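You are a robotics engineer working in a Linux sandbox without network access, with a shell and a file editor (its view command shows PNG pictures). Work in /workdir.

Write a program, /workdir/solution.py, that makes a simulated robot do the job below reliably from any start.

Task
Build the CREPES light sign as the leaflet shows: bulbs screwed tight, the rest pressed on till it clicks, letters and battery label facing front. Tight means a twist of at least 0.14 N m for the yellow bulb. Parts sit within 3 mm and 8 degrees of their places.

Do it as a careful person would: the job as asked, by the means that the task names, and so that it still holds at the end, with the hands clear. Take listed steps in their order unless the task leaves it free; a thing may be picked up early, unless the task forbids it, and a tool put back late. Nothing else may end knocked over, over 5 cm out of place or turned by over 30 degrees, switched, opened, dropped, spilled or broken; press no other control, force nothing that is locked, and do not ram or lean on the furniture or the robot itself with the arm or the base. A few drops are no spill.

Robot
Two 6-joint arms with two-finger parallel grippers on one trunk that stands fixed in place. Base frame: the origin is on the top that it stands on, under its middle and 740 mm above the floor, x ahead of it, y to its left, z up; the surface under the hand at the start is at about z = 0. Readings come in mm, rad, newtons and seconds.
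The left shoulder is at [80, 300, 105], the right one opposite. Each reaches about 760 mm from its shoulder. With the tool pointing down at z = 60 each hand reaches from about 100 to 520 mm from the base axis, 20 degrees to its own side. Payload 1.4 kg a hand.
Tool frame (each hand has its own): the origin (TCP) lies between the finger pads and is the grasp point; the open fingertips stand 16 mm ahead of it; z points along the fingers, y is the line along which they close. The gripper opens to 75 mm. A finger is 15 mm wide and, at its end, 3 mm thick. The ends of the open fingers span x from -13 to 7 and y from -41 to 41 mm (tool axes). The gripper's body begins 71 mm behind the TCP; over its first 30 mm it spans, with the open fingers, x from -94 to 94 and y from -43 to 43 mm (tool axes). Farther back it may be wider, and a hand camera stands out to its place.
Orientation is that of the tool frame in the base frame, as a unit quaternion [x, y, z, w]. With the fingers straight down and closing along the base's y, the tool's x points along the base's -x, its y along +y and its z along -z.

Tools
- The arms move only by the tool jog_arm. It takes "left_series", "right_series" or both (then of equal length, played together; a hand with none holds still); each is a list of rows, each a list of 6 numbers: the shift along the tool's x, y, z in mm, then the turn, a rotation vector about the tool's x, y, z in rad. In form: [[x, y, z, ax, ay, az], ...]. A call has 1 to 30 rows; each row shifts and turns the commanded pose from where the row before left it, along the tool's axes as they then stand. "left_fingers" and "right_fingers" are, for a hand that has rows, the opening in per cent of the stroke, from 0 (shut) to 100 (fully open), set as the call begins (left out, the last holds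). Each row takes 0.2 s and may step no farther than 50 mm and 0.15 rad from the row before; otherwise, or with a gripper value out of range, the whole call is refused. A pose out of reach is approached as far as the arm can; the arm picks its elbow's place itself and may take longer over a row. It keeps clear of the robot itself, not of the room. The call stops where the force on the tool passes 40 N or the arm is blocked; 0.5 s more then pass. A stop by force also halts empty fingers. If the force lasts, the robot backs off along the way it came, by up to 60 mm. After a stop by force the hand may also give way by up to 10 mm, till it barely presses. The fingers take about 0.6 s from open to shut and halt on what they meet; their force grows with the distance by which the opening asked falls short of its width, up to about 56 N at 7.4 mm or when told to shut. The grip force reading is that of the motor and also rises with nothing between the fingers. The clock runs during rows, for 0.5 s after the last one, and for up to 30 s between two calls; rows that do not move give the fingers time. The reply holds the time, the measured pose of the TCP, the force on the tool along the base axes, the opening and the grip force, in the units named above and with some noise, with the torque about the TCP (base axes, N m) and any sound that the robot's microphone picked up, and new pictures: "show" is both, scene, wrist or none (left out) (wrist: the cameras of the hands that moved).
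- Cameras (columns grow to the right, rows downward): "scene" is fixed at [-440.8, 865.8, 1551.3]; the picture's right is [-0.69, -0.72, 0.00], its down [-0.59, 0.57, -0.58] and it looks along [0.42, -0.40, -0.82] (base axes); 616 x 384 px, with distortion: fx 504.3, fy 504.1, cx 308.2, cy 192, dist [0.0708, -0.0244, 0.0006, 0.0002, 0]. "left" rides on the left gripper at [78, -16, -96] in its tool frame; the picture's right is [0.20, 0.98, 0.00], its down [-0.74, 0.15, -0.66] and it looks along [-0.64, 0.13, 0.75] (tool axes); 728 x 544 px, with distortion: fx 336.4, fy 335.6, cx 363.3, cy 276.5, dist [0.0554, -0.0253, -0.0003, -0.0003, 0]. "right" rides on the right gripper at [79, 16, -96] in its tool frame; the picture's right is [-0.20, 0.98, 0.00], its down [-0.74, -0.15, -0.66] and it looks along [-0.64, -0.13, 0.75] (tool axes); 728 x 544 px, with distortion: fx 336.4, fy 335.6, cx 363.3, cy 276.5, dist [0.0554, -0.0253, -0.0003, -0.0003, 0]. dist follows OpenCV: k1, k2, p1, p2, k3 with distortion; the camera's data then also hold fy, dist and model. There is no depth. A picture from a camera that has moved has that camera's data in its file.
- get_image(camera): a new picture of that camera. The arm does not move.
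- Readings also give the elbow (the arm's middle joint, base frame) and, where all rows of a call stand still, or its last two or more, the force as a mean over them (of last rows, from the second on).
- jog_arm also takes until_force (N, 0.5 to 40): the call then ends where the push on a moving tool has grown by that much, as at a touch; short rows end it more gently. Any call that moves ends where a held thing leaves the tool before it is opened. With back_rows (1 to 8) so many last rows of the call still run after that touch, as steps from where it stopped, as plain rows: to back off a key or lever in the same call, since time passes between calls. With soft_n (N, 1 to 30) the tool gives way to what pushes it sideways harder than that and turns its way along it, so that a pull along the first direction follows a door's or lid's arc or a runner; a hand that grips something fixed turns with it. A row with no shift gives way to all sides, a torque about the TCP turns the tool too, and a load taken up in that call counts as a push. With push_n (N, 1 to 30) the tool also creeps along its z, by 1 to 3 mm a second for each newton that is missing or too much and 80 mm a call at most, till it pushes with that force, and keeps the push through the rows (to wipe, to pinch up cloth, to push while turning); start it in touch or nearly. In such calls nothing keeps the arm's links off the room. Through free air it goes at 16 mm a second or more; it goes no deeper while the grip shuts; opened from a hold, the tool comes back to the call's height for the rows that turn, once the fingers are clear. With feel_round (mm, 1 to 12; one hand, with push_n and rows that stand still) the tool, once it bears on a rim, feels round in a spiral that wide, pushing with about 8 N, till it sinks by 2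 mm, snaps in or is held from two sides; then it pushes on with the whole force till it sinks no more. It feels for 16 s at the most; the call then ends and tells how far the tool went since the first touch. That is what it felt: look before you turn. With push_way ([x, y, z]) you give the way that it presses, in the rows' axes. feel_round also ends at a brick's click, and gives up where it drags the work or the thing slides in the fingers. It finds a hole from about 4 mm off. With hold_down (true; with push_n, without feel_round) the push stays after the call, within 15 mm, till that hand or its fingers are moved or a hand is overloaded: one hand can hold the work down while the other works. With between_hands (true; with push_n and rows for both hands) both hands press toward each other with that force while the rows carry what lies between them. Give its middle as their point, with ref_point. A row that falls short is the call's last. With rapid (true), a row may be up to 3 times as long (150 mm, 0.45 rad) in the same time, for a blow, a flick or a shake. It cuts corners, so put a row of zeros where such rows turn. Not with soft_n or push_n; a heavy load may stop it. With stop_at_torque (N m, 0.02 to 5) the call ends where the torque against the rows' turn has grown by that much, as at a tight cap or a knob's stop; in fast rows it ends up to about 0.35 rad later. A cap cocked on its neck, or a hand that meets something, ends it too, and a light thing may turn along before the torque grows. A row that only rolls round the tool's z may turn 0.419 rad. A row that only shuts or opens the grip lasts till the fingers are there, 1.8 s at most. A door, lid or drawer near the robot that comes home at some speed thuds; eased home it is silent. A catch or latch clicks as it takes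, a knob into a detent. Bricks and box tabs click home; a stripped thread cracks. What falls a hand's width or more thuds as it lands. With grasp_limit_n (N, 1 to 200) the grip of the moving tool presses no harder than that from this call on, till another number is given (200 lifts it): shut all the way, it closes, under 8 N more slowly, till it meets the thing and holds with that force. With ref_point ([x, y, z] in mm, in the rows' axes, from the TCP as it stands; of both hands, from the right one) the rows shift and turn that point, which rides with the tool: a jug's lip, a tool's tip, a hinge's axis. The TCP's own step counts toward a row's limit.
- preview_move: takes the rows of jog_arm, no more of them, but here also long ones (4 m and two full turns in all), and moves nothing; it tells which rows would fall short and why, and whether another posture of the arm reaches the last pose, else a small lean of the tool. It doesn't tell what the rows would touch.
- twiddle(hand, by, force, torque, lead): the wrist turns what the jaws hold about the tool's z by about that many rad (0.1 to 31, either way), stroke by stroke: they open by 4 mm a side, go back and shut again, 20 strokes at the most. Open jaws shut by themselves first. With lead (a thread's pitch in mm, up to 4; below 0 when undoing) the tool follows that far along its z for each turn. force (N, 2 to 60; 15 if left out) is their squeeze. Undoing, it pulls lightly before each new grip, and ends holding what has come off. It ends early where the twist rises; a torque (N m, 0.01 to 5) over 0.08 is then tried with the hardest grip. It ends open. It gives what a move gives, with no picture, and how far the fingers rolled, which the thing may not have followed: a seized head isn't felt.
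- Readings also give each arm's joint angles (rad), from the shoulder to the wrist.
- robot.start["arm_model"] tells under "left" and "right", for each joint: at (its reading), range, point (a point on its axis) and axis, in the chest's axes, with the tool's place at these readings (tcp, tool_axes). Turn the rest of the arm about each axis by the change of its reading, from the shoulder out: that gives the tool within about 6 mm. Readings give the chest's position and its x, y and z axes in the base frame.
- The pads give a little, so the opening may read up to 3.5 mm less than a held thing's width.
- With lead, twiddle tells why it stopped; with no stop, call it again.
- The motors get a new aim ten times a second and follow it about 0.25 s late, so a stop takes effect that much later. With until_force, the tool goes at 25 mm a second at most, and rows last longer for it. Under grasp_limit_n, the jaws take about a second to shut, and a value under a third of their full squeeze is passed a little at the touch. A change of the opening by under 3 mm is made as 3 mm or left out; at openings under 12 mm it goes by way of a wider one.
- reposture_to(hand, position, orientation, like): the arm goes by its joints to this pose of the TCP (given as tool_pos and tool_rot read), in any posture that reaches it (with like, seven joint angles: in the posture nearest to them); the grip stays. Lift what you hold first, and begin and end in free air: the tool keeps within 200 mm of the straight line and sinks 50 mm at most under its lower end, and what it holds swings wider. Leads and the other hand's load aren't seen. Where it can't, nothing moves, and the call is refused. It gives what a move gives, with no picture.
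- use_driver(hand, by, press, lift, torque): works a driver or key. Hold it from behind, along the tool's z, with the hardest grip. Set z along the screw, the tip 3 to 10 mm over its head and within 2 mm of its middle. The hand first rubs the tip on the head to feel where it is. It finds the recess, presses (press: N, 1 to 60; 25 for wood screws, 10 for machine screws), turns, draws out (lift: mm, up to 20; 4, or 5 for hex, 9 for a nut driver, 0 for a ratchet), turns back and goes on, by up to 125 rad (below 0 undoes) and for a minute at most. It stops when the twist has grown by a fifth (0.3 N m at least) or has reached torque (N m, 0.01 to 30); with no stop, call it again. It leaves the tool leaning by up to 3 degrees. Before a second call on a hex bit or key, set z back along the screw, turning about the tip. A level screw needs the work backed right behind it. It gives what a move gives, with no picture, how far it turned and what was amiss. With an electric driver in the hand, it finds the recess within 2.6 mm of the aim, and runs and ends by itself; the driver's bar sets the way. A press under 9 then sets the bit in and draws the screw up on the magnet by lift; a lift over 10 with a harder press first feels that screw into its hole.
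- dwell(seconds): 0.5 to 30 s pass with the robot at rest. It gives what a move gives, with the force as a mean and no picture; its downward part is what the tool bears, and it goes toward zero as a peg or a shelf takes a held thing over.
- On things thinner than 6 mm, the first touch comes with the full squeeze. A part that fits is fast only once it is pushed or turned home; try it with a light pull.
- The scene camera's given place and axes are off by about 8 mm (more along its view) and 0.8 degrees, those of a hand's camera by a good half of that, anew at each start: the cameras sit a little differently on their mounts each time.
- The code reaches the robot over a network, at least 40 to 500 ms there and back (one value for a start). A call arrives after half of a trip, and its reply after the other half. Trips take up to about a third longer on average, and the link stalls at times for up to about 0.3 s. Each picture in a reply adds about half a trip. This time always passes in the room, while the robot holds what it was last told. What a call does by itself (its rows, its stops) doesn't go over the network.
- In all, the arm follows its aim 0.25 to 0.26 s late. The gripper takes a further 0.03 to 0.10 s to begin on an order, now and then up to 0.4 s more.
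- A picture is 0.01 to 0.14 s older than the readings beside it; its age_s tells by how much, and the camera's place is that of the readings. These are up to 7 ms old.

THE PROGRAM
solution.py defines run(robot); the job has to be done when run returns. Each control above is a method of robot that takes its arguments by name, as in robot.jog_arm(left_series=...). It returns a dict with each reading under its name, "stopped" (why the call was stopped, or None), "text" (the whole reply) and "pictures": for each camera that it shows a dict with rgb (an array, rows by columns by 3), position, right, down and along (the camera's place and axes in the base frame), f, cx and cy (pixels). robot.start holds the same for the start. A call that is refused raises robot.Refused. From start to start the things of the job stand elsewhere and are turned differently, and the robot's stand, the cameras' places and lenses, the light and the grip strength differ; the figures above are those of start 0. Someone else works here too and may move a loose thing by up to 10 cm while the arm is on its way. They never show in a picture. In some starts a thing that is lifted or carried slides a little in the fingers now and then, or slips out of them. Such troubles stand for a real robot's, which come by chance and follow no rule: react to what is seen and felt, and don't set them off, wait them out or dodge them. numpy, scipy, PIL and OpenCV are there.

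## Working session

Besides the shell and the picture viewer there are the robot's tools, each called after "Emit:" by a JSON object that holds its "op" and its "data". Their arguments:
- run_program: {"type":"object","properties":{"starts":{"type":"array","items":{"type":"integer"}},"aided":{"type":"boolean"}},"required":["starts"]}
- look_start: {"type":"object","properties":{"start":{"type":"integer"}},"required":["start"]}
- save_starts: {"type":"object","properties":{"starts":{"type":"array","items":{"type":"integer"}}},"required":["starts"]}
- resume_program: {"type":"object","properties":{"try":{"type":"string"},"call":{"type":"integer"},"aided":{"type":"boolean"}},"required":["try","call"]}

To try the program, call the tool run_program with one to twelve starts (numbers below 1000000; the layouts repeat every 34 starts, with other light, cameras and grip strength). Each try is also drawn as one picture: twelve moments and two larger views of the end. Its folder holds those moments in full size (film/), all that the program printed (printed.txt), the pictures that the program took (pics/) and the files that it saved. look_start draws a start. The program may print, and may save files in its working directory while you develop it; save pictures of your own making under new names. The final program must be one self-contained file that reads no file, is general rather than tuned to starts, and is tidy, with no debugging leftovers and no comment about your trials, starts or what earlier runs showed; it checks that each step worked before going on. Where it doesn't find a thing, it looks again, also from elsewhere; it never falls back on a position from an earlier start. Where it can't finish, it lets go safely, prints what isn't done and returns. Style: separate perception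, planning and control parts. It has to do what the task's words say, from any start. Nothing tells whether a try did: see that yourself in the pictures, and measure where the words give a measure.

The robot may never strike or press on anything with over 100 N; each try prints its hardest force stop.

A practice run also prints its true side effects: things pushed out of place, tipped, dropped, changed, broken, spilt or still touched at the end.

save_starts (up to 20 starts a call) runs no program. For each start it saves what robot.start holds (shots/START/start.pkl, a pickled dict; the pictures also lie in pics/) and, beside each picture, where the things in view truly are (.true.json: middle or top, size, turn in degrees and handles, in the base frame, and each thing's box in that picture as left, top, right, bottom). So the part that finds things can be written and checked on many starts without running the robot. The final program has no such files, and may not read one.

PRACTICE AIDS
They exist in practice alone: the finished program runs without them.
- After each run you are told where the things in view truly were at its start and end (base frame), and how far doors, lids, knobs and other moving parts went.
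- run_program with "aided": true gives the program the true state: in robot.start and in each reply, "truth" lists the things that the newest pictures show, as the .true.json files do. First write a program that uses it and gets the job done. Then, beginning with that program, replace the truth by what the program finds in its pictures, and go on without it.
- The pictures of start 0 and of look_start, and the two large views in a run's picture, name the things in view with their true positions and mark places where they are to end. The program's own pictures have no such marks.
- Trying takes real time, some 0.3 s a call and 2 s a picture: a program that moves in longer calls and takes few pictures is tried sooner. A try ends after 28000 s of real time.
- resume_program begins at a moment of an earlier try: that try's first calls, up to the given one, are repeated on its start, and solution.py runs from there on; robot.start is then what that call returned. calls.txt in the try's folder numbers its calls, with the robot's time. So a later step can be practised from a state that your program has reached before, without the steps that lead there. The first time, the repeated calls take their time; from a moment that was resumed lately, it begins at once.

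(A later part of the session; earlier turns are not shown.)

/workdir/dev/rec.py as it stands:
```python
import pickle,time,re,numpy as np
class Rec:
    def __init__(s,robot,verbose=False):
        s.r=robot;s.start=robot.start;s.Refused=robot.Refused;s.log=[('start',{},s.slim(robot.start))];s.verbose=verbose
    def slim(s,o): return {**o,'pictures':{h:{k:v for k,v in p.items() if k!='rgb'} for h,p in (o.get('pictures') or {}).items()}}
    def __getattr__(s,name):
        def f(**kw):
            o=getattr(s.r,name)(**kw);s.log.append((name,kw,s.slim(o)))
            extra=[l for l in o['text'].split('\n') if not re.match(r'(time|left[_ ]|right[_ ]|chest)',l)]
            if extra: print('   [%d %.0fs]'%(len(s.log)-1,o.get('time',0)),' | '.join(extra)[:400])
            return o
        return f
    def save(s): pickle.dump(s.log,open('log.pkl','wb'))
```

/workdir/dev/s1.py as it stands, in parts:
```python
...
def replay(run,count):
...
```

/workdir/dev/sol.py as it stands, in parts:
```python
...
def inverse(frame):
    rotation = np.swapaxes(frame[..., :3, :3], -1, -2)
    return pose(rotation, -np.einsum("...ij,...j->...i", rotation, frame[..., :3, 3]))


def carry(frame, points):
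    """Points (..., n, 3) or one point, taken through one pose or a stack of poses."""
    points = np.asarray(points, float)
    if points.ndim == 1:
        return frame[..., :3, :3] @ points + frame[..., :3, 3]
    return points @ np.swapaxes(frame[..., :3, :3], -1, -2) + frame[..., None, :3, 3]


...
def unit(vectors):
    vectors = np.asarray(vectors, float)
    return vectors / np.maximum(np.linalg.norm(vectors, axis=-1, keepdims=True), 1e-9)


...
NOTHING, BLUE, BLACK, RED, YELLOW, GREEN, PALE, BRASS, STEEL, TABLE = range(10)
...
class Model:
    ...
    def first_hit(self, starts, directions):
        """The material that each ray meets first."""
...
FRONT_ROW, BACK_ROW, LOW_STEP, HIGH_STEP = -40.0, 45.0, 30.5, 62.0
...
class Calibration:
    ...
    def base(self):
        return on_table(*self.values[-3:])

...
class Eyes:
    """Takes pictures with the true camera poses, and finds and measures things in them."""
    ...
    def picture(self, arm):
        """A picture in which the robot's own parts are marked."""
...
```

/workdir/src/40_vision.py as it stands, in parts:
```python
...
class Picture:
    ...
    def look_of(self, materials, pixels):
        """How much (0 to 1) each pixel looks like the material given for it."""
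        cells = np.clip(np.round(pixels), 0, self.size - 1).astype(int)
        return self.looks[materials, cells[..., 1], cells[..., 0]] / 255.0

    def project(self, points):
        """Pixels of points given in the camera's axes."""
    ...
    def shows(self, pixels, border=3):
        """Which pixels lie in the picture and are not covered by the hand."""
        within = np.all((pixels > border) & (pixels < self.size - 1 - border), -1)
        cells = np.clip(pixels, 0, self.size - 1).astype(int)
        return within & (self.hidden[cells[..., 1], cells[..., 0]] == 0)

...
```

```bash
cd /workdir; cat src/70*.py src/75*.py src/78*.py
```

```text
# ----------------------------------------------------------------------------------------------
# Control: the arms
# ----------------------------------------------------------------------------------------------

MOST_ROWS = 30
FAST, STEADY, SLOW = (46.0, 0.14), (22.0, 0.07), (8.0, 0.03)


class Setback(Exception):
    """A step did not go as planned; the caller looks again and plans anew."""


def paced(poses, pace, gentle_ends=False):
    """Row ends along a stack of poses (the first left out), at most a pace (mm, rad) apart."""
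    steps = to_step(inverse(poses[:-1]) @ poses[1:])
    lengths = np.maximum(np.linalg.norm(steps[:, :3], axis=1) / pace[0], np.linalg.norm(steps[:, 3:], axis=1) / pace[1])
    marks = np.concatenate([[0.0], np.cumsum(lengths + 1e-9)])
    sizes = np.ones(int(np.ceil(marks[-1])))
    if gentle_ends:
        sizes = np.concatenate([[0.4], sizes, [0.4]])
    ends = []
    for mark in np.cumsum(sizes) / sizes.sum() * marks[-1]:
        k = min(np.searchsorted(marks, mark), len(poses) - 1) - 1
        ends.append(blend(poses[k], poses[k + 1], (mark - marks[k]) / (marks[k + 1] - marks[k])))
    return ends


class Arm:
    """One arm: its readings, its true pose, and moves given as true poses."""

    def __init__(self, rig, hand):
        self.rig, self.hand, self.calibration = rig, hand, rig.calibration
        self.shape = HandShape(hand)
        self.aim = self.reading
        self.mount, self.mount_support = None, 0.0

    def value(self, name):
        return self.rig.reply[f"{self.hand}_{name}"]

    @property
    def reading(self):
        return pose(Rotation.from_quat(self.value("tool_rot")).as_matrix(), self.value("tool_pos"))

    @property
    def joints(self):
        return arm_joints(self.hand, self.reading)

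    @property
    def tool(self):
        return self.calibration.true_tool(self.hand, self.joints)

    @property
    def gap(self):
        return self.value("finger_gap")

    def as_read(self, tool):
        return arm_pose(self.hand, self.calibration.read_joints(self.hand, tool))

    def line(self, start, end, pace):
        """Row ends for a straight move between true poses."""
        return paced(np.array([self.as_read(start), self.as_read(end)]), pace)

    def way(self, joints, pace=FAST):
        """Row ends for a route given in joint angles."""
        return paced(arm_pose(self.hand, joints), pace, gentle_ends=True)

    def rows(self, ends):
        """The rows that lead from the present aim through these poses."""
        rows = []
        for start, end in zip([self.aim] + ends, ends):
            stops = [start] + paced(np.array([start, end]), (49.0, 0.148))
            rows += [to_step(inverse(a) @ b).round(5).tolist() for a, b in zip(stops, stops[1:])]
        return rows

    def jog(self, ends, gap=None, look=False, **options):
        """Runs through row ends (as read); returns why it was stopped, or None."""
        rows = self.rows(ends)
        if gap is not None:
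            options[f"{self.hand}_fingers"] = float(np.clip(100 * gap / STROKE, 0, 100))
        for chunk in np.array_split(np.arange(len(rows)), -(-len(rows) // MOST_ROWS)):
            if look and chunk[-1] == len(rows) - 1:
                options["show"] = "wrist"
            reply = self.rig.call("jog_arm", **{f"{self.hand}_series": [rows[k] for k in chunk]}, **options)
            if reply["stopped"]:
                break
        guided = {"push_n", "soft_n"} & set(options)
        self.aim = self.reading if reply["stopped"] or guided else ends[-1]
        return reply["stopped"]

    def grip(self, gap, **options):
        return self.jog([self.aim], gap, **options)

    def correct(self, tool, pace=SLOW, **options):
        """Moves the aim by as much as the tool is off a true pose."""
        return self.jog(paced(np.array([self.aim, self.aim @ inverse(self.reading) @ self.as_read(tool)]), pace), **options)


class Rig:
    """The robot: its two arms, its last reply and what is known of its errors."""

    def __init__(self, robot):
        self.robot, self.reply = robot, robot.start
        self.calibration = Calibration()
        self.arms = {hand: Arm(self, hand) for hand in HANDS}

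    def call(self, name, **arguments):
        self.reply = getattr(self.robot, name)(**arguments)
        return self.reply

    def links(self, seeing):
        """Sets of points whose hulls hold the robot's post and arms, but for one arm's wrist and hand."""
        cube = np.array(list(product((-1.0, 1.0), repeat=3)))
        chains = [(np.array([[0.0, 0.0, 20.0], [0.0, 0.0, 600.0]]), 32.0)]
        for hand, arm in self.arms.items():
            tool, points, _ = arm_chain(hand, self.calibration.true_joints(hand, arm.joints))
            chain = np.vstack([points[0] * [1, 1, 0.3], points[1:5], carry(tool, [-40.0, 0.0, -30.0])])
            chains.append((chain[:4] if arm is seeing else chain, 42.0))
        for chain, radius in chains:
            for start, end in zip(chain, chain[1:]):
                yield (np.linspace(start, end, 8)[:, None] + radius * cube).reshape(-1, 3)

    def shot(self, hand):
        """A hand's picture: that of the last reply if it has one, else a new one."""
        if hand not in (self.reply.get("pictures") or {}):
            self.arms[hand].jog([self.arms[hand].aim], look=True)
        return self.reply["pictures"][hand]
# ----------------------------------------------------------------------------------------------
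# Perception with the hands' cameras
# ----------------------------------------------------------------------------------------------

BODY_ROW = 435
COLOUR_HEIGHTS = {RED: 20.0, YELLOW: 50.0, PALE: 24.0}


@dataclass(eq=False)
class Thing:
    """A part of the kit: where it was last seen, how credibly, and the grips that failed on it."""
    kind: Kind
    pose: np.ndarray
    credit: float = 1.0
    socket: int = None
    seated: bool = False
    oriented: bool = False
    shunned: list = field(default_factory=list)

    @property
    def middle(self):
        return carry(self.pose, self.kind.model.middle)

    @property
    def upright(self):
        return abs(self.pose[2, 2]) > 0.9


def nearest_rest(kind, frame):
    """The rest that is most like a pose, and that pose made to lie so, at its own height."""
    ups = np.array([rest[2, :3] for rest in kind.rests])
    up = frame[2, :3]
    if kind.round:
        ups = ups @ turn(2, np.arctan2(up[1], up[0]) - np.arctan2(ups[-1, 1], ups[-1, 0])).T
    index = np.argmax(ups @ up)
    rotation = swing(frame[:3, :3] @ ups[index], UP) @ frame[:3, :3]
    return kind.rests[index], pose(rotation, carry(frame, kind.model.middle) - rotation @ kind.model.middle)


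def within_reach(points, distance):
    feet = ARM_FOOT[:2] * [[1, 1], [1, -1]]
    return np.linalg.norm(points[..., None, :2] - feet, axis=-1).min(-1) < distance


class Eyes:
    """Takes pictures with the true camera poses, and finds and measures things in them."""

    def __init__(self, rig, kinds):
        self.rig, self.calibration, self.kinds = rig, rig.calibration, kinds
        self.base = base_model()
        self.base_skin = self.base.skin(4)
        self.fingers = {side: fingers_model([side], 0.0) for side in (-1, 1)}

    def find_mount(self, arm):
        """Finds the camera's true place on the gripper from the outline of the open fingers."""
        picture = Picture(self.rig.shot(arm.hand))
        picture.hidden[BODY_ROW:] = 1
        guess, model = inverse(picture.given) @ arm.reading, fingers_model((-1, 1), arm.gap)
        spread = spread_of(4.0, 0.3, inverse(guess)[:3, 3])
        starts = [shift(x, y, 0) @ guess for x, y in ((0, 0), (5, 0), (-5, 0), (0, 5), (0, -5))]
        fit = max((fit_model(model, picture, guess, spread, [16, 10, 6, 3, 1.5], start=start) for start in starts),
                  key=lambda fit: fit.support)
        if arm.mount is None or fit.support > arm.mount_support:
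            arm.mount, arm.mount_support = inverse(fit.seen_from), fit.support

    def picture(self, arm):
        """A picture in which the robot's own parts are marked."""
        picture = Picture(self.rig.shot(arm.hand))
        picture.arm, picture.joints, picture.gap = arm, arm.joints, arm.gap
        self.placed(picture)
        picture.hidden[BODY_ROW:] = 1
        for link in self.rig.links(arm):
            picture.cover(carry(inverse(picture.camera), link), 2)
        picture.body = picture.hidden.copy()
        for side in (-1, 1):
            rings = finger_rings(FINGER + [FINGER_ROOT], side) + [0, side * arm.gap / 2, 0]
            for k in range(len(rings) - 1):
                picture.cover(carry(inverse(arm.mount), rings[k:k + 2].reshape(-1, 3)), 4)
        return picture

    def placed(self, picture):
        picture.tool = self.calibration.true_tool(picture.arm.hand, picture.joints)
        picture.camera = picture.tool @ picture.arm.mount
        return picture

    def measure(self, picture, model, guess, spread, reaches, others=()):
        """Fits a model that stands in the room; others are (model, pose) that may hide it."""
        into = inverse(picture.camera)
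        lever = adjoint(inverse(guess) @ picture.tool)
        spread = spread + lever @ self.calibration.doubt(picture.arm.hand, picture.joints) @ lever.T
        return fit_model(model, picture, into @ guess, spread, reaches, [(other, into @ at) for other, at in others])

    def measure_resting(self, picture, kind, guess, slack, reaches, others=()):
        """Fits a part that may have slid and turned on what it rests on; returns the fit and its pose."""
        spin = 0.1 if kind.round and guess[2, 2] > 0.9 else slack
        spread = spread_of([slack, slack, 1], [0.7, 0.7, spin], kind.model.middle, guess[:3, :3].T)
        fit = self.measure(picture, kind.model, guess, spread, reaches, others)
        return fit, nearest_rest(kind, picture.camera @ fit.seen_from)[1]

    def measure_held(self, picture, model, guess, spread, reaches, start=None):
        """Fits a model between the fingers; guess and start are in the tool frame."""
        into = inverse(picture.arm.mount)
        fingers = [(self.fingers[side], into @ shift(0, side * picture.gap / 2, 0)) for side in (-1, 1)]
        hidden, picture.hidden = picture.hidden, picture.body
        fit = fit_model(model, picture, into @ guess, spread, reaches, fingers, None if start is None else into @ start)
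        picture.hidden = hidden
        return fit

    def learn(self, picture, fit, expected=None):
        self.calibration.learn(picture.arm.hand, picture.joints, picture.arm.mount, fit, expected)
        self.placed(picture)

    def search_base(self, picture):
        """Looks for the sign's base, near its known place if it has one; returns the fit or None."""
        if self.calibration.sightings:
            known = self.calibration.base
            centre, half, turns = known[:3, 3] + 45.0 * UP, 350.0, [heading(known) + np.radians(np.arange(-12, 13, 3))]
        else:
            blue = patches((picture.looks[BLUE] > 128) & (picture.hidden == 0))
            flats = [flat for flat in (laid_flat(picture, patch, 45.0) for patch in blue) if within_reach(flat[0], 700)]
            centre, area = max(flats, key=lambda flat: flat[1], default=(None, 0.0))
            if area < 35000:
                return None
            half, turns = 400.0, np.radians(np.arange(0, 360, 4)).reshape(2, -1)
        overhead = Overhead(picture, BLUE, picture.hidden, centre, half, 5.0)
        matches = [overhead.best(self.base, self.base_skin, np.eye(4), yaws) for yaws in turns]
        fits = [fit_model(self.base, picture, inverse(picture.camera) @ match.pose, spread_of(15, 3), [20, 14, 9, 6, 3, 2])
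                for match in matches if match.shown > 0.4 and match.agreement > 0.4]
        fits = [fit for fit in fits if fit.support > 0.55 and fit.count > 150 and self._ends_agree(picture, fit)]
        return max(fits, key=lambda fit: fit.support, default=None)

    def _ends_agree(self, picture, fit):
        """Whether the blue ends where the fitted base does; its sockets alone would also fit one place along."""
        eye, votes = inverse(fit.seen_from)[:3, 3], []
        for end, (xs, zs, blue) in product((-1, 1), (((185, 200), [HIGH_STEP], True), ((235, 255), [0, HIGH_STEP], False))):
            points = np.array(list(product(np.multiply(end, xs), (22, 35, 55, 68), zs)), float)
            pixels = picture.project(carry(fit.seen_from, points))
            on_base = self.base.first_hit(np.tile(eye, (len(points), 1)), unit(points - eye)) != NOTHING
            shown = picture.shows(pixels) & (on_base == blue)
            votes.append(None if shown.sum() < 3 else (picture.look_of(BLUE, pixels)[shown].mean() > 0.5) == blue)
        return False not in votes and (all(votes[:2]) or all(votes[2:]))

    def search_parts(self, picture, known, rests):
        """Parts, other than the known ones, in a picture from afar; rests lists (kind, rest, how likely)."""
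        taken, found = np.zeros_like(picture.hidden), []

        def take(thing):
            picture.cover(carry(inverse(picture.camera) @ thing.pose, thing.kind.shell), 3, taken)

        for thing in known:
            take(thing)
        for colour in {kind.colour for kind, _, _ in rests}:
            for pixels in patches((picture.looks[colour] > 128) & (picture.hidden == 0) & (taken == 0)):
                while len(pixels) > 40:
                    centre, area = laid_flat(picture, pixels, COLOUR_HEIGHTS[colour])
                    steep = unit(picture.camera[:3, 3] - centre)[2] > 0.45
                    if not (steep and area < (7000 if colour == PALE else 14000) and within_reach(centre, 860)):
                        break
                    overhead = Overhead(picture, colour, taken, centre, 95 + area / 200, 2.5)
                    thing = self._identify(picture, overhead, [rest for rest in rests if rest[0].colour == colour
                                                               and area > rest[0].least_area])
                    if thing is None:
                        break
                    found.append(thing)
                    take(thing)
                    pixels = pixels[taken[pixels[:, 1], pixels[:, 0]] == 0]
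        return found

    def _identify(self, picture, overhead, rests):
        """The part that explains a patch best, or None."""
        options = [(overhead.best(kind.model, kind.skin, rest, kind.yaws(rest)), kind, odds) for kind, rest, odds in rests]
        options.sort(key=lambda option: -option[0].gain * option[2])
        best, best_score = None, 0.0
        for match, kind, odds in options[:3]:
            if match.shown < 0.6 or match.agreement < 0.35 or match.gain < 0.85 * options[0][0].gain * options[0][2]:
                continue
            fit, frame = self.measure_resting(picture, kind, match.pose, 4.0, [6, 4, 3, 2])
            score = match.gain * odds * np.sqrt(fit.support)
            if fit.support > 0.45 and score > best_score and self._stands_alone(picture, kind, frame):
                sight = overhead.eye - frame[:3, 3]
                clarity = match.shown ** 6 * unit(sight)[2] ** 2 * 300.0 / max(np.linalg.norm(sight), 300.0)
                best, best_score = Thing(kind, frame, fit.support * odds * clarity), score
        return best

    @staticmethod
    def _stands_alone(picture, kind, frame):
        """Whether a pale part has the table round it, unlike a pale patch on something else."""
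        if kind.colour != PALE:
            return True
        points, near, far = carry(inverse(picture.camera) @ frame, kind.shell), *np.zeros((2,) + picture.hidden.shape, np.uint8)
        picture.cover(points, 5, near)
        picture.cover(points, 14, far)
        ring = (far > near) & (picture.hidden == 0)
        return ring.any() and np.mean((picture.looks[STEEL] > 128)[ring] & (picture.looks[PALE] < 128)[ring]
                                      & (picture.looks[BLACK] < 128)[ring]) > 0.7

    def likeliest_letter(self, picture, kind, frame):
        """Which letter a close picture shows at a pose, given what it was taken for."""
        middle = carry(frame, kind.model.middle)
        overhead = Overhead(picture, RED, picture.hidden, middle, 110.0, 2.5)
        rest = shift(*-middle[:2], 0) @ frame
        gains = {other.name: overhead.best(other.model, other.skin, rest, [0.0]).gain + 120.0 * (other is kind)
                 for other in self.kinds.values() if other.colour == RED}
        return self.kinds[max(gains, key=gains.get)]

    def read_label(self, picture, frame):
        """The battery's pose with its label in front and the label's band on top; None if no band shows."""
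        band = np.mgrid[-13:14:3, -14:-13, 42:70:2].reshape(3, -1).T
        best, most = None, 0.12
        for rotation in (np.eye(3), turn(0, np.pi), turn(1, np.pi), turn(2, np.pi)):
            middle = self.kinds["battery"].model.middle
            option = frame @ shift(*middle) @ pose(rotation) @ shift(*-middle)
            pixels = picture.pixels_of(carry(option, band))
            facing = unit(picture.camera[:3, 3] - carry(option, band.mean(0))) @ -option[:3, 1]
            share = np.mean(picture.look_of(GREEN, pixels) * picture.shows(pixels))
            if facing > 0.2 and share > most:
                best, most = option, share
        return best
# ----------------------------------------------------------------------------------------------
# What is known of the table
# ----------------------------------------------------------------------------------------------


class Room:
    """The parts, the sign's base and all else that stands on the table."""

    def __init__(self, calibration, base):
        self.calibration, self.base_skin = calibration, base.skin(2)
        self.things = []
        self.others = np.zeros(MAP_SHAPE, np.int16)
        self.bare = np.zeros(MAP_SHAPE, bool)
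        self.base_found = False

    def heights(self, without=None):
        heights = self.others.copy()
        stamp_column(heights, 0, 0, 48, 600)
        for hand in HANDS:
            stamp_column(heights, ARM_FOOT[0], ARM_FOOT[1] * SIDE[hand], 62, 150)
        if self.base_found:
            stamp_points(heights, carry(self.calibration.base, self.base_skin))
        for thing in self.things:
            if thing is not without:
                stamp_points(heights, carry(thing.pose, thing.kind.skin))
        return heights

    def free_spots(self, without, count=26):
        """Places on the bare table, with their distance from anything else, the roomiest first."""
        free = (self.heights(without) == 0) & self.bare
        places = np.mgrid[120:640:20, -580:581:20].reshape(2, -1).T.astype(float)
        width = ndimage.distance_transform_edt(free)[map_cells(places)] * MAP_CELL
        radius = np.min([np.linalg.norm(places - ARM_FOOT[:2] * [1, side], axis=1) for side in SIDE.values()], 0)
        merit = np.where((width > 48) & (radius > 170) & (radius < 570), np.minimum(width, 130), -1.0)
        spots = []
        while len(spots) < count and merit.max() > 0:
            best = merit.argmax()
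            spots.append((places[best], width[best]))
            merit[np.linalg.norm(places - places[best], axis=1) < 70] = -1.0
        return spots
```

```bash
cd /workdir; cat src/80*.py src/85*.py; cat dev/x2.py
```

```text
# ----------------------------------------------------------------------------------------------
# Control: taking, carrying and putting down
# ----------------------------------------------------------------------------------------------

PARKED = np.array([-0.45, -0.15, 1.55, 1.35, np.pi / 2, 0.0])


@dataclass
class Hold:
    """A part in a hand, and its pose in the tool frame."""
    arm: Arm
    thing: Thing
    grip: Grip
    in_tool: np.ndarray

    @property
    def pose(self):
        return self.arm.tool @ self.in_tool

    def tool_for(self, frame):
        return frame @ inverse(self.in_tool)


class Mover:
    """Moves the arms and the parts about without touching anything else."""

    def __init__(self, rig, eyes, room):
        self.rig, self.eyes, self.room = rig, eyes, room
        self.hold = None

    def reach(self, arm, without=None):
        return Reach(arm.shape, self.rig.calibration, Terrain(self.room.heights(without)))

    def travel(self, arm, joints, gap=None, first=(), look=True):
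        """Goes through the row ends of first, then by a free way to the joint angles."""
        hold = self.hold if self.hold and self.hold.arm is arm else None
        start = arm_joints(arm.hand, first[-1]) if len(first) else arm.joints
        load = carry(hold.in_tool, hold.thing.kind.shell) if hold else None
        path = self.reach(arm, hold and hold.thing).route(start, joints, max(arm.gap, gap or 0.0), load)
        if path is None:
            raise Setback(f"no free way for the {arm.hand} arm")
        stopped = arm.jog([*first, *arm.way(path)], gap, look)
        if stopped:
            raise Setback(f"the {arm.hand} arm was stopped: {stopped}")

    def park(self, arm):
        if np.abs(arm.joints - PARKED)[:4].max() > 0.1:
            self.travel(arm, np.append(PARKED[:5], np.clip(arm.joints[5], -1.0, 1.0)), look=False)

    def working_arm(self, hand):
        self.park(self.rig.arms[OTHER[hand]])
        return self.rig.arms[hand]

    def bring(self, arm, tool, within, tries=3):
        """Corrects the aim till the tool is that near a pose; returns how far off it stays."""
        for _ in range(tries):
            distance, angle = apart(arm.tool, tool)
            if distance < within and angle < within / 80 or distance > 9.0:
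                break
            arm.correct(tool)
        return apart(arm.tool, tool)[0]

    def back_off(self, arm, gap=None, look=False):
        """Opens the fingers, if asked, and draws the hand back along itself."""
        if gap is not None:
            arm.grip(gap)
        here = arm.tool
        arm.jog(arm.line(here, self.reach(arm).eased(here @ shift(0, 0, -BACK_OFF)), STEADY), look=look)

    def take(self, thing, transfer):
        """Goes to a part, measures it from nearby and grips it."""
        arm, grip = self.working_arm(transfer.hand), transfer.grip
        reach, gap = self.reach(arm, thing), opening_for(grip.width)
        self.travel(arm, reach.joints(reach.eased(transfer.source @ grip.tool @ shift(0, 0, -BACK_OFF))), gap)
        source = self.sight(arm, thing, transfer.source)
        tool = source @ grip.tool
        distance, angle = apart(transfer.source @ grip.tool, tool)
        if distance > 14 or angle > 0.2 or reach.room(tool) < 0 or reach.hand_clearance(tool, gap) < 0.5:
            raise Setback(f"the {thing.kind.name} is not where it was thought to be")
        over = reach.eased(tool @ shift(0, 0, -0.75 * BACK_OFF))
        stopped = arm.jog(arm.line(arm.tool, over, SLOW) + arm.line(over, tool, (12.0, 0.04)))
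        if not stopped and self.bring(arm, tool, 1.8, 2) < 5.0:
            before = inverse(arm.tool) @ source
            arm.grip(0.0, grasp_limit_n=thing.kind.squeeze)
            if abs(arm.gap - grip.width + 1.0) < 5.0:
                in_tool = inverse(grip.tool)
                in_tool[[0, 2], 3] += (carry(before, grip.tool[:3, 3]))[[0, 2]]
                self.hold = Hold(arm, thing, grip, in_tool)
                return
        thing.shunned.append((arm.hand, grip))
        self.back_off(arm, gap)
        raise Setback(f"the {thing.kind.name} was not gripped")

    def sight(self, arm, thing, source):
        picture, kind = self.eyes.picture(arm), thing.kind
        spread = spread_of([6, 6, 1], [0.7, 0.7, 0.1 if kind.round else 5], kind.model.middle, source[:3, :3].T)
        fit = self.eyes.measure(picture, kind.model, source, spread, [20, 14, 9, 6, 3, 2])
        found = nearest_rest(kind, picture.camera @ fit.seen_from)[1]
        print("sight", kind.name, round(fit.support, 2), fit.count, to_step(inverse(source) @ picture.camera @ fit.seen_from).round(2))
        thing.pose = found
        return found

    def regard(self, picture):
        """Measures anew how the held part sits in the fingers."""
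        hold, kind = self.hold, self.hold.thing.kind
        axes, point = hold.in_tool[:3, :3].T, inverse(hold.in_tool)[:3, 3]
        spread = spread_of([3, 1, 3], [3, 5, 2], point, axes)
        fit = self.eyes.measure_held(picture, kind.model, hold.in_tool, spread, [16, 10, 6, 3, 2, 1.5])
        found = picture.arm.mount @ fit.seen_from
        print("held", round(fit.support, 2), fit.count, (to_step(found @ inverse(hold.in_tool)) * [1, 1, 1, 57, 57, 57]).round(1))
        hold.in_tool = found

    def carry_over(self, target, lift, over):
        """Lifts the held part and brings it to that high over a pose."""
        arm = self.hold.arm
        here, reach = arm.tool, self.reach(arm, self.hold.thing)
        first = arm.line(here, shift(0, 0, lift) @ here, SLOW)
        first += arm.line(shift(0, 0, lift) @ here, reach.eased(shift(0, 0, lift + 15) @ here), STEADY)
        self.travel(arm, reach.joints(reach.eased(self.hold.tool_for(shift(0, 0, over) @ target))), first=first)

    def put_down(self, target):
        hold, arm = self.hold, self.hold.arm
        self.regard(self.eyes.picture(arm))
        tool = hold.tool_for(shift(0, 0, -1.5) @ target)
        over = self.reach(arm).eased(shift(0, 0, 10) @ tool)
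        arm.jog(arm.line(arm.tool, over, SLOW) + arm.line(over, tool, (5.0, 0.03)))
        print("put", to_step(inverse(target) @ hold.pose).round(2))
        hold.thing.pose, self.hold = target, None
        self.back_off(arm, opening_for(hold.grip.width))
# ----------------------------------------------------------------------------------------------
# Control: screwing in a bulb
# ----------------------------------------------------------------------------------------------

THREAD_PITCH = 3.6
SWEEP = -np.radians(np.arange(0, 720, 5))


def longest_stroke(reach, axis, tool, gap):
    """The longest clockwise turn of a tool pose about an upright axis (a frame): the poses along it."""
    tools = axis @ pose(turn(2, SWEEP)) @ inverse(axis) @ tool
    joints = reach.joints(tools)
    free = (joint_room(joints) > 0.07) & (joints[:, 2] > 0.7)
    free[free] = reach.hand_clearance(tools[free], gap) > 3.0
    labels, count = ndimage.label(free)
    return tools[labels == 1 + np.argmax(np.bincount(labels)[1:])] if count else tools[:0]


def best_stroke(reaches, socket, centre):
    """The hand and the tool poses for turning a globe with the fewest strokes and the least lean."""
    options = []
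    for reach, lean in product(reaches, np.radians(np.arange(-44, 45, 4))):
        tool = pose(turn(1, np.pi + lean), centre) @ shift(0, 0, -2)
        tools = longest_stroke(reach, socket, tool, 2 * GLOBE_RADIUS + 16)[:44]
        options.append((len(tools) - 20 * abs(lean), reach.hand, tools))
    return max(options, key=lambda option: option[0])[1:]
import sys,time,traceback; sys.path.insert(0,'/workdir/dev')
from rec import Rec
np.set_printoptions(precision=2,suppress=True,linewidth=170)
D=np.array([1,1,1,57.3,57.3,57.3])
def setup(robot):
    from lay import layout
    s=[t for t in robot.start['truth'] if 'sign base' in t['name']][0]
    L=[layout(k) for k in range(34) if any('sign base' in t['name'] and np.allclose(t['centre'],s['centre'],atol=2) for t in layout(k))][0]
    rig=Rig(robot);eyes=Eyes(rig);room=Room(rig.calibration,eyes.base);mv=Mover(rig,eyes,room)
    K={k:letter_kind(k) for k in 'CREPS'};K.update(battery=battery_kind(),knob=knob_kind(),bulb=bulb_kind())
    room.bare[:]=True
    for t in L:
        n=t['name'];c=t['centre'];T=on_table(c[0],c[1],np.radians(t['yaw']))
        k=K[n[7].upper()] if 'letter' in n else K['battery'] if 'battery' in n else K['knob'] if 'knob' in n else None
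        if k: room.things.append(Thing(k,T@k.rests[0]))
        elif 'yellow' in n: room.things.append(Thing(K['bulb'],shift(c[0],c[1],4)))
        elif 'sign base' in n: B=T
        else:
            g=np.mgrid[-.5:.5:300j,-.5:.5:150j].reshape(2,-1).T;z=np.ones(len(g))
            if 'leaflet' in n: z=np.clip((g[:,1]+.5)*1.8,0.02,1)
            stamp_points(room.others,carry(T,np.c_[g,z]*t['size']))
    rig.calibration.values[-3:]=*B[:2,3],heading(B);room.base_found=True
    for h in HANDS: eyes.find_mount(rig.arms[h])
    others=room.others;room.others=np.full(MAP_SHAPE,95,np.int16);room.others[280:]=300;room.base_found=False
    rnd=np.random.default_rng(0);pts=np.mgrid[60:821:40,-660:661:40,15:16].reshape(3,-1).T.astype(float);wanted=np.ones(len(pts))
    for h in HANDS:
        arm=mv.working_arm(h);own=pts[:,1]*SIDE[h]>-150;th=room.things;room.things=[]
        rc=mv.reach(arm);rc2=Reach(arm.shape,rig.calibration,rc.terrain)
        vf=ViewFinder(rc,arm.mount,rnd,pts[own]+[0,0,0],(330,560));cams=vf.cameras
        vf.quality=in_view(cams,pts[own])*ramp(np.linalg.norm(cams[:,None,:3,3]-pts[own],axis=-1),1120,330)
        for k in range(5):
            i=vf.best(arm.joints,wanted[own])
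            try: mv.travel(arm,vf.joints[i])
            except Setback as x: print(x);vf.quality[i]=0;continue
            wanted[own]*=1-.8*vf.quality[i]
        room.things=th
    print('survey',rig.reply['time'],wanted.mean(),(wanted>.6).mean())
    room.others=others;room.base_found=True;room.bare[:100]=False
    from ex import view
    for h in HANDS:
        arm=mv.working_arm(h);az=np.degrees(np.arctan2(B[1,3]-300*SIDE[h],B[0,3]-60))
        for d,e,da in((330,50,0),(260,45,-35),(260,45,35)):
            m,T,_=max((view(h,B[:3,3]+[0,60*SIDE[h],30],d,e-de,az+da+a) for a in(-10,0,10) for de in(0,8,15)),key=lambda v:min(v[0],.15))
            if m<.03: continue
            try: mv.travel(arm,arm_joints(h,T))
            except Setback as x: print(x);continue
            P=eyes.picture(arm);g=rig.calibration.base
            f=max((eyes.measure(P,eyes.base,g@shift(a,b,0),spread_of(5,1),[40,25,15,10,6,3,2]) for a,b in((0,0),(0,20),(0,-20))),key=lambda f:f.support)
            print('base',h,round(f.support,2),f.count,to_step(inverse(g)@P.camera@f.seen_from)*D)
            if f.support>.45: eyes.learn(P,f)
    G=rig.calibration.base@inverse(B);print('gauge',to_step(G)*D)
    for t in room.things: t.pose=G@t.pose
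    mv.G=G
    return rig,eyes,room,mv
def chain(mv,thing,goal,lift):
    kind=thing.kind;st=[Station(thing.pose@SPINS if kind.round else thing.pose[None],25 if kind.name=='bulb' else 12)]
    if kind.name!='bulb':
        for p,d in mv.room.free_spots(thing):
            for rest in kind.rests[:1 if kind.round else 2]:
                if d>62 or rest[2,2]**2>.9: st.append(Station(shift(*p,0)@SPINS@rest,12,0.002*max(0,110-d)))
    st.append(Station(goal@SPINS if kind.round else goal[None],lift))
    return TransferPlanner(kind,{h:mv.reach(a,thing) for h,a in mv.rig.arms.items()},st,thing.shunned).plan()
def fetch(mv,thing,goal,lift):
    for _ in range(8):
        try:
            if thing.kind.name=='battery' and _:
                for t in mv.rig.reply.get('truth',[]):
                    if 'battery' in t['name'] and t['tilt']<3 and t['size'][2]<40: thing.pose=mv.G@on_table(*t['centre'][:2],np.radians(t['yaw']))@thing.kind.rests[0]
            ch=chain(mv,thing,goal,lift);t=ch[0];print('plan',thing.kind.name,[(c.hand,c.target[:3,3].round()) for c in ch])
            mv.take(thing,t);mv.carry_over(t.target,25 if thing.kind.name=='bulb' else 12,lift if not t.remaining else 20)
            if not t.remaining: return t
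            mv.put_down(t.target)
        except Setback as x:
            print('setback',x)
            if mv.hold: raise
def state(mv,goal,tag):
    h=mv.hold;print(tag,'item',to_step(inverse(goal)@h.pose)*D,'F',h.arm.value('wrist_force'),'gap',h.arm.gap,'t',mv.rig.reply['time'])
def look(mv,local):
    arm=mv.hold.arm;P=mv.eyes.picture(arm);mv.regard(P);g=mv.rig.calibration.base
    oth=[(t.kind.model,t.pose) for t in mv.room.things if t.seated]+[(mv.hold.thing.kind.model,mv.hold.pose)]
    f=mv.eyes.measure(P,mv.eyes.base,g,spread_of(1,.2),[10,6,3,2,1.5],oth)
    print('base',round(f.support,2),f.count,to_step(inverse(g@local)@P.camera@f.seen_from@local)*D)
    if f.support>.4: mv.eyes.learn(P,f)
    return P.camera@f.seen_from@local
def aligned(mv,t,over):
    local=inverse(mv.rig.calibration.base)@t.target;h=mv.hold
    for k in range(4):
        goal=look(mv,local)
        if h.thing.kind.round: goal=goal@pose(turn(2,heading(inverse(goal)@h.pose)))
        state(mv,goal,'align');e=to_step(inverse(goal)@h.pose)
        if k and np.linalg.norm(e[:2])<.6 and np.linalg.norm(e[3:])<.015: break
        h.arm.correct(h.tool_for(goal@shift(0,0,over)));h.arm.jog([h.arm.aim],look=True)
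    return goal

def push(mv,goal,n,rows=3,look=False,**kw):
    arm=mv.hold.arm;way=(arm.tool[:3,:3].T@-UP).round(4).tolist()
    arm.jog([arm.aim]*rows,push_n=n,push_way=way,look=look,**kw);state(mv,goal,f'push {n} {kw}')
def bulbtruth(mv,goal,tag,arm):
    r=mv.rig.reply;t=[t for t in r.get('truth',[]) if 'yellow' in t['name'] and np.linalg.norm(np.array(t['centre'][:2])-goal[:2,3])<30]
    print(tag,[(x['centre'],x['yaw'],x['tilt']) for x in t],'tq',r[arm.hand+'_torque'],'F',arm.value('wrist_force'),'gf',arm.value('finger_force'),'gap',arm.gap,'lag',(to_step(inverse(arm.aim)@arm.reading)*D).round(1),'t',r['time'])
def bulbs(mv,x,forces,test):
    rig,room=mv.rig,mv.room;B=lambda:rig.calibration.base
    th=min((t for t in room.things if t.kind.name=='bulb' and not t.seated),key=lambda t:t.pose[0,3])
    t=chain(mv,th,B()@shift(x,-40,40),16)[0];mv.take(th,t);arm=mv.hold.arm
    st=longest_stroke(mv.reach(arm,th),t.target,shift(0,0,16)@t.target@t.grip.tool,55);print('first stroke',len(st)*5)
    if len(st): t.target=shift(0,0,-16)@st[0]@inverse(t.grip.tool)
    mv.carry_over(t.target,25,16);goal=aligned(mv,t,14)
    arm.correct(mv.hold.tool_for(goal@shift(0,0,-2)),(5.,.03),look=True);state(mv,goal,'down');bulbtruth(mv,goal,'down',arm)
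    st=longest_stroke(mv.reach(arm,th),goal,arm.tool,55)
    psi=heading(st[-1]@inverse(arm.tool));psi=psi if psi<0 else psi-2*np.pi;print('turn',psi)
    tools=goal@pose(turn(2,np.linspace(0,psi,30)))@inverse(goal)@mv.hold.tool_for(goal@shift(0,0,-3)@pose(turn(2,heading(inverse(goal)@mv.hold.pose))))
    arm.jog(paced(arm.as_read(tools),FAST,True),look=True);bulbtruth(mv,goal,'first',arm)
    th.pose=goal;th.seated=True;mv.hold=None;arm.grip(55,look=True);bulbtruth(mv,goal,'open',arm)
    z=38.
    for k in range(9):
        c=goal[:3,3]*[1,1,0]+[0,0,z+GLOBE_CENTRE]
        h,tools=best_stroke([mv.reach(arm,th)],goal,c)
        if not k: print('stroke',len(tools)*5,np.degrees(np.arccos(-tools[0,2,2])))
        path=np.linspace(arm.joints,mv.reach(arm).joints(tools[0]),2) 
        cur=arm.tool;d=heading(tools[0])-heading(cur)
        a0=heading(pose(cur[:3,:3]@turn(2,np.pi/2)));a1=heading(pose(tools[0][:3,:3]@turn(2,np.pi/2)))
        d=wrap(a1-a0);d=d+2*np.pi if d<-.8 else d
        back=[goal@pose(turn(2,d*s))@inverse(goal)@blend(cur,goal@pose(turn(2,-d))@inverse(goal)@tools[0],s) for s in np.linspace(0,1,30)]
        arm.jog(paced(arm.as_read(np.array(back)),FAST,True))
        arm.grip(0,grasp_limit_n=forces)
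        tools=tools.copy();tools[:,2,3]-=np.arange(len(tools))*5/360*THREAD_PITCH
        stop=arm.jog(paced(arm.as_read(tools),FAST,True),look=True,**test);bulbtruth(mv,goal,'stroke %d %s'%(k,stop),arm)
        z=max(30,z-len(tools)*5/360*THREAD_PITCH)
        if stop or abs(rig.reply[arm.hand+'_torque'][2])>.25: break
        arm.grip(55)
    return arm,goal,th
def more(mv,arm,goal,th):
    for f in (8,15,25,40,200):
        arm.grip(55);bulbtruth(mv,goal,'loose',arm);cur=arm.tool;R=lambda a:goal@pose(turn(2,a))@inverse(goal)@cur
        arm.jog(paced(arm.as_read(R(np.linspace(0,.9,9))),FAST));arm.grip(0,grasp_limit_n=f);bulbtruth(mv,goal,'shut',arm)
        arm.jog(paced(arm.as_read(R(np.linspace(.9,0,9))),STEADY),look=True);bulbtruth(mv,goal,'force %d'%f,arm)
def drag(mv,name,gap):
    th=max((t for t in mv.room.things if t.kind.name==name),key=lambda t:t.pose[0,3]);arm=mv.working_arm('right' if name=='battery' else 'left');rc=mv.reach(arm,th)
    p=carry(th.pose,[0,10,80] if name!='battery' else [0,14,60]);foot=ARM_FOOT*[1,SIDE[arm.hand],1];az=np.arctan2(*(p-foot)[1::-1])
    for tilt in np.radians(np.arange(10,70,5)):
        T=[pose(turn(2,az)@turn(1,np.pi-tilt)@turn(2,r),p)@shift(0,0,-15) for r in(0,1.57,-1.57)]
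        T=[t for t in T if rc.room(t)>.12 and rc.room(shift(0,0,25)@t)>.05 and rc.hand_clearance(t,gap)>3]
        if T: break
    T=T[0];print('drag',name,np.degrees(tilt),p);tr=lambda:[(t['centre'],t['yaw'],t['tilt']) for t in mv.rig.reply['truth'] if (name.lower()+' block' if len(name)==1 else name) in t['name']]
    mv.travel(arm,rc.joints(shift(0,0,25)@T),gap);print(tr())
    arm.jog(arm.line(arm.tool,shift(0,0,-6)@T,SLOW),look=True);print(tr(),arm.value('wrist_force'),(arm.tool-T)[:3,3])
    E=shift(*(-110*np.array([np.cos(az),np.sin(az),0])))@shift(0,0,-8)@T
    arm.jog(arm.line(shift(0,0,-8)@T,E,(10.,.05)),look=True);print(tr(),arm.value('wrist_force'),(arm.tool-E)[:3,3])
    arm.jog(arm.line(E,shift(0,0,50)@E,STEADY),look=True);print(tr())
def run(robot):
    robot=Rec(robot);t0=time.time();print(time.ctime())
    try:
        rig,eyes,room,mv=setup(robot);B=lambda:rig.calibration.base
        get=lambda n:min((t for t in room.things if t.kind.name==n and not t.seated),key=lambda t:t.pose[0,3])
        mode=tuple(int(v) for v in [t for t in robot.start['truth'] if 'sign base' in t['name']][0]['centre'][:2])
        if mode==(206,38): more(mv,*bulbs(mv,108,12,{}))
        elif mode==(412,0): more(mv,*bulbs(mv,-36,12,dict(stop_at_torque=.2)))
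        elif mode==(387,-21): drag(mv,'P',0)
        elif mode==(370,-95): drag(mv,'battery',0)
        elif mode==(473,-41): drag(mv,'E',20)
        elif mode==(322,-9):
          for name,local,lift in(('battery',shift(HOLDER,-40,31),28),('R',shift(-93,45,62),18)):
            th=get(name);t=fetch(mv,th,B()@local,lift);goal=aligned(mv,t,lift-3);arm=mv.hold.arm
            arm.correct(mv.hold.tool_for(goal@shift(0,0,2)),(5.,.03),look=True);state(mv,goal,'down')
            if name=='R': push(mv,goal,24,8,feel_round=3)
            else:
                for n in(8,13,18,23,28):
                    push(mv,goal,n,6)
                    if 'snap' in rig.reply['text']: break
            push(mv,goal,1,5,look=True)
            g=look(mv,local);state(mv,g,'seen')
            w=mv.hold.grip.width;th.pose=B()@local;th.seated=True;mv.hold=None;mv.back_off(arm,w+10,look=True)
    except Exception: traceback.print_exc(file=sys.stdout)
    finally: robot.save();print('real',time.time()-t0,'cpu',time.process_time())
```

```bash
cd /workdir; cat dev/s1.py dev/u.py dev/rec.py dev/sh.py dev/build.py dev/lay.py dev/trace.py; ls runs | tr '\n' ' '
```

```text
from u import *
from lay import layout
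K=kit()
def nm(t):
    n=t['name'];return n[7].upper() if 'letter' in n else 'battery' if 'battery' in n else 'knob' if 'knob' in n else 'bulb' if 'yellow' in n else None
def replay(run,count):
    L=loadlog(run)
    def full(o): return {**o,'pictures':{h:withrgb(p) for h,p in o['pictures'].items()}}
    class R: start=full(L[0][2])
    rig=Rig(R);eyes=Eyes(rig,K);P=[]
    for h in HANDS: eyes.find_mount(rig.arms[h])
    for i,(n,kw,o) in enumerate(L[1:],1):
        for h in o['pictures']:
            if len(P)<count and o[h+'_tool_pos'][2]>110: rig.reply=full(o);P.append(eyes.picture(rig.arms[h]));P[-1].i=i
    todo=sorted(P,key=lambda p:-(p.looks[BLUE]>128).sum());log=[]
    for p in todo:
        f=eyes.search_base(eyes.placed(p))
        if f: eyes.learn(p,f);log.append('%d%s:%.2f/%d'%(p.i,p.arm.hand[0],f.support,f.count))
        else: log.append('%d-'%p.i)
    return rig,eyes,P,log
if __name__=='__main__':
  for s in sys.argv[1:]:
    t=time.time();rig,eyes,P,log=replay('008_start'+s,15);
    T=layout(int(s));b=[t for t in T if 'sign base' in t['name']][0];G=rig.calibration.base@inverse(on_table(*b['centre'][:2],np.radians(b['yaw'])));print('==',s,sum(':' in l for l in log),'gauge',deg(to_step(G))[[0,1,5]].round(1),'chi',np.sum(rig.calibration._misses(rig.calibration.values[None])[0]**2,1).max().round())
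    seen={};bad=[];t0=time.time()
    for p in P:
        for th in eyes.search_parts(eyes.placed(p),[],[(k,k.rests[0],1.) for k in K.values()]):
            m=carry(inverse(G),th.middle);c=min((t for t in T if nm(t)),key=lambda t:np.linalg.norm(m[:2]-t['centre'][:2]));e=m-c['centre']
            dy=np.degrees(wrap((heading(inverse(G)@th.pose)-np.radians(c['yaw']))*(2 if nm(c)=='battery' else 1)))/(2 if nm(c)=='battery' else 1)*(not th.kind.round)
            ok=nm(c)==th.kind.name and np.linalg.norm(e[:2])<20 and abs(dy)<15 and nearest_rest(th.kind,th.pose)[0] is th.kind.rests[0]
            if ok: seen.setdefault((nm(c),*c['centre'][:2]),[]).append((np.linalg.norm(e),th.credit))
            else: bad.append('%d:%s/%s/%.0f/%.2f'%(p.i,th.kind.name[:3],nm(c)[:3],np.linalg.norm(e[:2]),th.credit))
    print('  ',*['%s:%d(%.0f,%.2f)'%(nm(t)[:3],len(v),np.median(v,0)[0],np.max(v,0)[1]) if v else 'MISS '+nm(t) for t in T if nm(t) for v in [seen.get((nm(t),*t['centre'][:2]),[])]],'%.0fs'%(time.time()-t0))
    print('   BAD',*bad)
import sys,pickle,json,time,glob; sys.path.insert(0,'/workdir/dev')
import build; build.build()
from sol import *
from mont import mont
np.set_printoptions(precision=2,suppress=True,linewidth=170)
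def loadpic(path):
    j=json.load(open(path[:-4]+'.json')); j['rgb']=cv2.imread(path)[...,::-1]; return j
def q6(r,h): q=r[h+'_joint angles']; return np.array(q[:2]+q[3:])
def tool(r,h): return pose(Rotation.from_quat(r[h+'_tool_rot']).as_matrix(),r[h+'_tool_pos'])
def shots(log):
    L=pickle.load(open(log,'rb'));last=None
    for n,kw,o in L:
        if 'left_tool_pos' in o: last=o
        for h,p in (o.get('pictures') or {}).items(): yield h,p,last
def draw(pic,items,zoom=1,gamma=0.75,crop=None):
    im=np.uint8(255*(np.clip(pic.rgb[...,::-1],0,255)/255.)**gamma)
    im[pic.hidden>0]=im[pic.hidden>0]*0.8+[0,0,30]
    im=cv2.resize(im,None,fx=zoom,fy=zoom,interpolation=cv2.INTER_CUBIC)
    for k,(m,T) in enumerate(items):
        c=Contour(m,T,pic)
        if not len(c.points): continue
        _,px,n=c.in_picture(T,pic); off,st=c.match(pic,px,n,1.5)
        for p,o,s in zip((px+.5)*zoom-.5,off,st):
            cv2.circle(im,(int(round(p[0])),int(round(p[1]))),0 if zoom<2 else 1,(0,255,0) if s>0.15 and abs(o)<1.5 else (255,0,255),-1)
    if crop is not None: im=im[max(0,int(crop[1]*zoom)):int(crop[3]*zoom),max(0,int(crop[0]*zoom)):int(crop[2]*zoom)]
    return im
def deg(s): s=np.array(s,float).copy(); s[...,3:]*=57.296; return s
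def loadlog(run):
    """log entries with a loader for their pictures"""
    L=pickle.load(open(f'/workdir/runs/{run}/log.pkl','rb'));files={h:sorted(glob.glob(f'/workdir/runs/{run}/pics/*_{h}.png'),key=lambda f:int(f.split('/')[-1].split('_')[0])) for h in('left','right','scene')}
    for n,kw,o in L:
        for h,p in o['pictures'].items(): p['file']=files[h].pop(0)
    return L
def withrgb(p): return {**p,'rgb':cv2.imread(p['file'])[...,::-1]}
import pickle,time,re,numpy as np
class Rec:
    def __init__(s,robot,verbose=False):
        s.r=robot;s.start=robot.start;s.Refused=robot.Refused;s.log=[('start',{},s.slim(robot.start))];s.verbose=verbose
    def slim(s,o): return {**o,'pictures':{h:{k:v for k,v in p.items() if k!='rgb'} for h,p in (o.get('pictures') or {}).items()}}
    def __getattr__(s,name):
        def f(**kw):
            o=getattr(s.r,name)(**kw);s.log.append((name,kw,s.slim(o)))
            extra=[l for l in o['text'].split('\n') if not re.match(r'(time|left[_ ]|right[_ ]|chest)',l)]
            if extra: print('   [%d %.0fs]'%(len(s.log)-1,o.get('time',0)),' | '.join(extra)[:400])
            return o
        return f
    def save(s): pickle.dump(s.log,open('log.pkl','wb'))
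from u import *
L=loadlog(sys.argv[1]);D={i:p['file'] for i,(n,kw,o) in enumerate(L) for h,p in o['pictures'].items()}
ims=[cv2.imread(D[int(i)])[:440] for i in sys.argv[4:]]
ims=[np.uint8(255*(m/255.)**.8) for m in ims]
mont(ims,int(sys.argv[2]),scale=float(sys.argv[3]),labels=sys.argv[4:])
import glob,sys
def build(extra=None,out='/workdir/dev/sol.py'):
    parts=[open(f).read().strip('\n') for f in sorted(glob.glob('/workdir/src/*.py'))]
    if extra: parts.append(open(extra).read())
    open(out,'w').write('\n\n\n'.join(parts)+'\n')
if __name__=='__main__':
    build()
    if len(sys.argv)>1: build(None if sys.argv[1]=='final' else sys.argv[1],'/workdir/solution.py')
import json,glob,pickle,numpy as np
def layout(s):
    T={}
    for f in sorted(glob.glob(f'/workdir/shots/{s}/pics/*.true.json')):
        j=json.load(open(f)); j=j if isinstance(j,list) else j.get('things',j)
        for t in j:
            c=t.get('centre') or t.get('middle') or t.get('top')
            T[(t['name'],round(c[0]),round(c[1]))]=t
    return list(T.values())
if __name__=='__main__':
    print(layout(0)[:3])
    for s in range(34):
        L=layout(s); g=lambda n:[t for t in L if n in t['name']]
        f=lambda t:'(%d,%d,%d)'%(t['centre'][0],t['centre'][1],t.get('yaw',0))
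        print(s,'B',*map(f,g('sign base')),'bl',*map(f,g('bulb block')),'k',*map(f,g('knob')),'bat',*map(f,g('battery')),*[t['name'][7]+f(t) for t in g('letter')])
from u import *
def trace(run,a,b):
    L=pickle.load(open(f'/workdir/runs/{run}/log.pkl','rb'));aim={h:tool(L[0][2],h) for h in HANDS}
    for i,(n,kw,o) in enumerate(L):
        for h in HANDS:
            if h+'_series' in kw or kw.get('hand')==h:
                old=aim[h]
                for r in kw.get(h+'_series',[]): aim[h]=aim[h]@from_step(np.array(r,float))
                T=tool(o,h)
                if a<=i<=b: print(i,n[:3],h[0],'%.1f'%o['time'],len(kw.get(h+'_series',[])),'cmd',(aim[h]-old)[:3,3].round(1),'pos',T[:3,3],'err',(T-aim[h])[:3,3].round(1),'dq',((arm_joints(h,T)-arm_joints(h,aim[h]))*57.3).round(1),'F',o[h+'_wrist_force'],{k:v for k,v in kw.items() if 'series' not in k and k not in('show','push_way')})
                if o['stopped'] or 'push_n' in kw or n!='jog_arm': aim[h]=T
if __name__=='__main__': trace(sys.argv[1],int(sys.argv[2]),int(sys.argv[3]))
003_start0 004_start13 005_start13 006_start10 006_start32 007_start0 007_start29 008_start0 008_start1 008_start10 008_start13 008_start19 008_start2 008_start22 008_start28 008_start3 008_start5 
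```

View /workdir/start0/pics/000_scene.png

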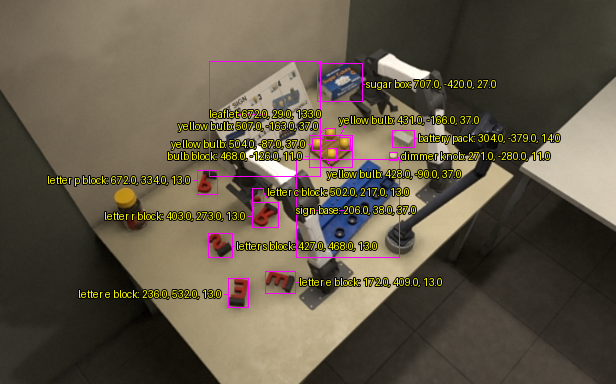

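```bash
cd /workdir/dev; cat > s2.py <<'E'
from s1 import *
def ends(self,picture,fit):
    eye, votes = inverse(fit.seen_from)[:3, 3], []
    for end, (xs, zs, blue) in product((-1, 1), (((185, 200), [HIGH_STEP], True), ((235, 255), [0, HIGH_STEP], False))):
        points = np.array(list(product(np.multiply(end, xs), (22, 35, 55, 68), zs)), float)
        pixels = picture.project(carry(fit.seen_from, points))
        on_base = self.base.first_hit(np.tile(eye, (len(points), 1)), unit(points - eye)) != NOTHING
        shown = picture.shows(pixels) & (on_base == blue)
        votes.append(None if shown.sum() < 3 else round(float(picture.look_of(BLUE, pixels)[shown].mean()),2))
    print(picture.i,round(fit.support,2),fit.count,votes); OUT[picture.i]=(picture,fit)
    return old(self,picture,fit)
OUT={};old=Eyes._ends_agree;Eyes._ends_agree=ends
for s in sys.argv[1:]:
    rig,eyes,P,log=replay('008_start'+s,15);print(log)
E
python3 s2.py 0 19
```

```text
16 0.77 889 [1.0, None, None, None]
19 0.76 984 [1.0, 0.0, 1.0, 0.0]
15 0.85 809 [None, None, None, None]
18 0.69 883 [0.94, 0.0, 1.0, 0.0]
4 0.63 798 [0.85, 0.0, 1.0, 0.0]
14 0.72 570 [None, None, 0.9, 0.0]
5 0.65 587 [None, None, 1.0, None]
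12 0.71 637 [1.0, 0.0, 1.0, 0.0]
['16-', '19r:0.76/984', '15-', '18r:0.69/883', '4l:0.63/798', '14l:0.72/570', '5-', '12r:0.71/637', '10-', '2-', '3-', '11-', '8-', '6-', '9-']
19 0.75 961 [1.0, 0.0, 1.0, 0.0]
16 0.74 821 [1.0, 0.0, None, None]
15 0.85 741 [None, None, None, None]
18 0.66 846 [0.95, 0.0, 1.0, 0.0]
14 0.59 554 [1.0, 0.0, 0.88, 0.0]
6 0.67 587 [None, None, None, None]
12 0.73 774 [1.0, 0.0, 1.0, 0.0]
2 0.59 694 [None, None, 1.0, 0.0]
4 0.6 721 [None, None, 1.0, 0.0]
['19r:0.75/961', '16l:0.74/821', '15-', '18r:0.66/846', '14l:0.59/554', '6-', '9-', '12r:0.73/774', '2l:0.59/694', '4l:0.60/721', '11-', '10-', '8-', '3-', '5-']
```

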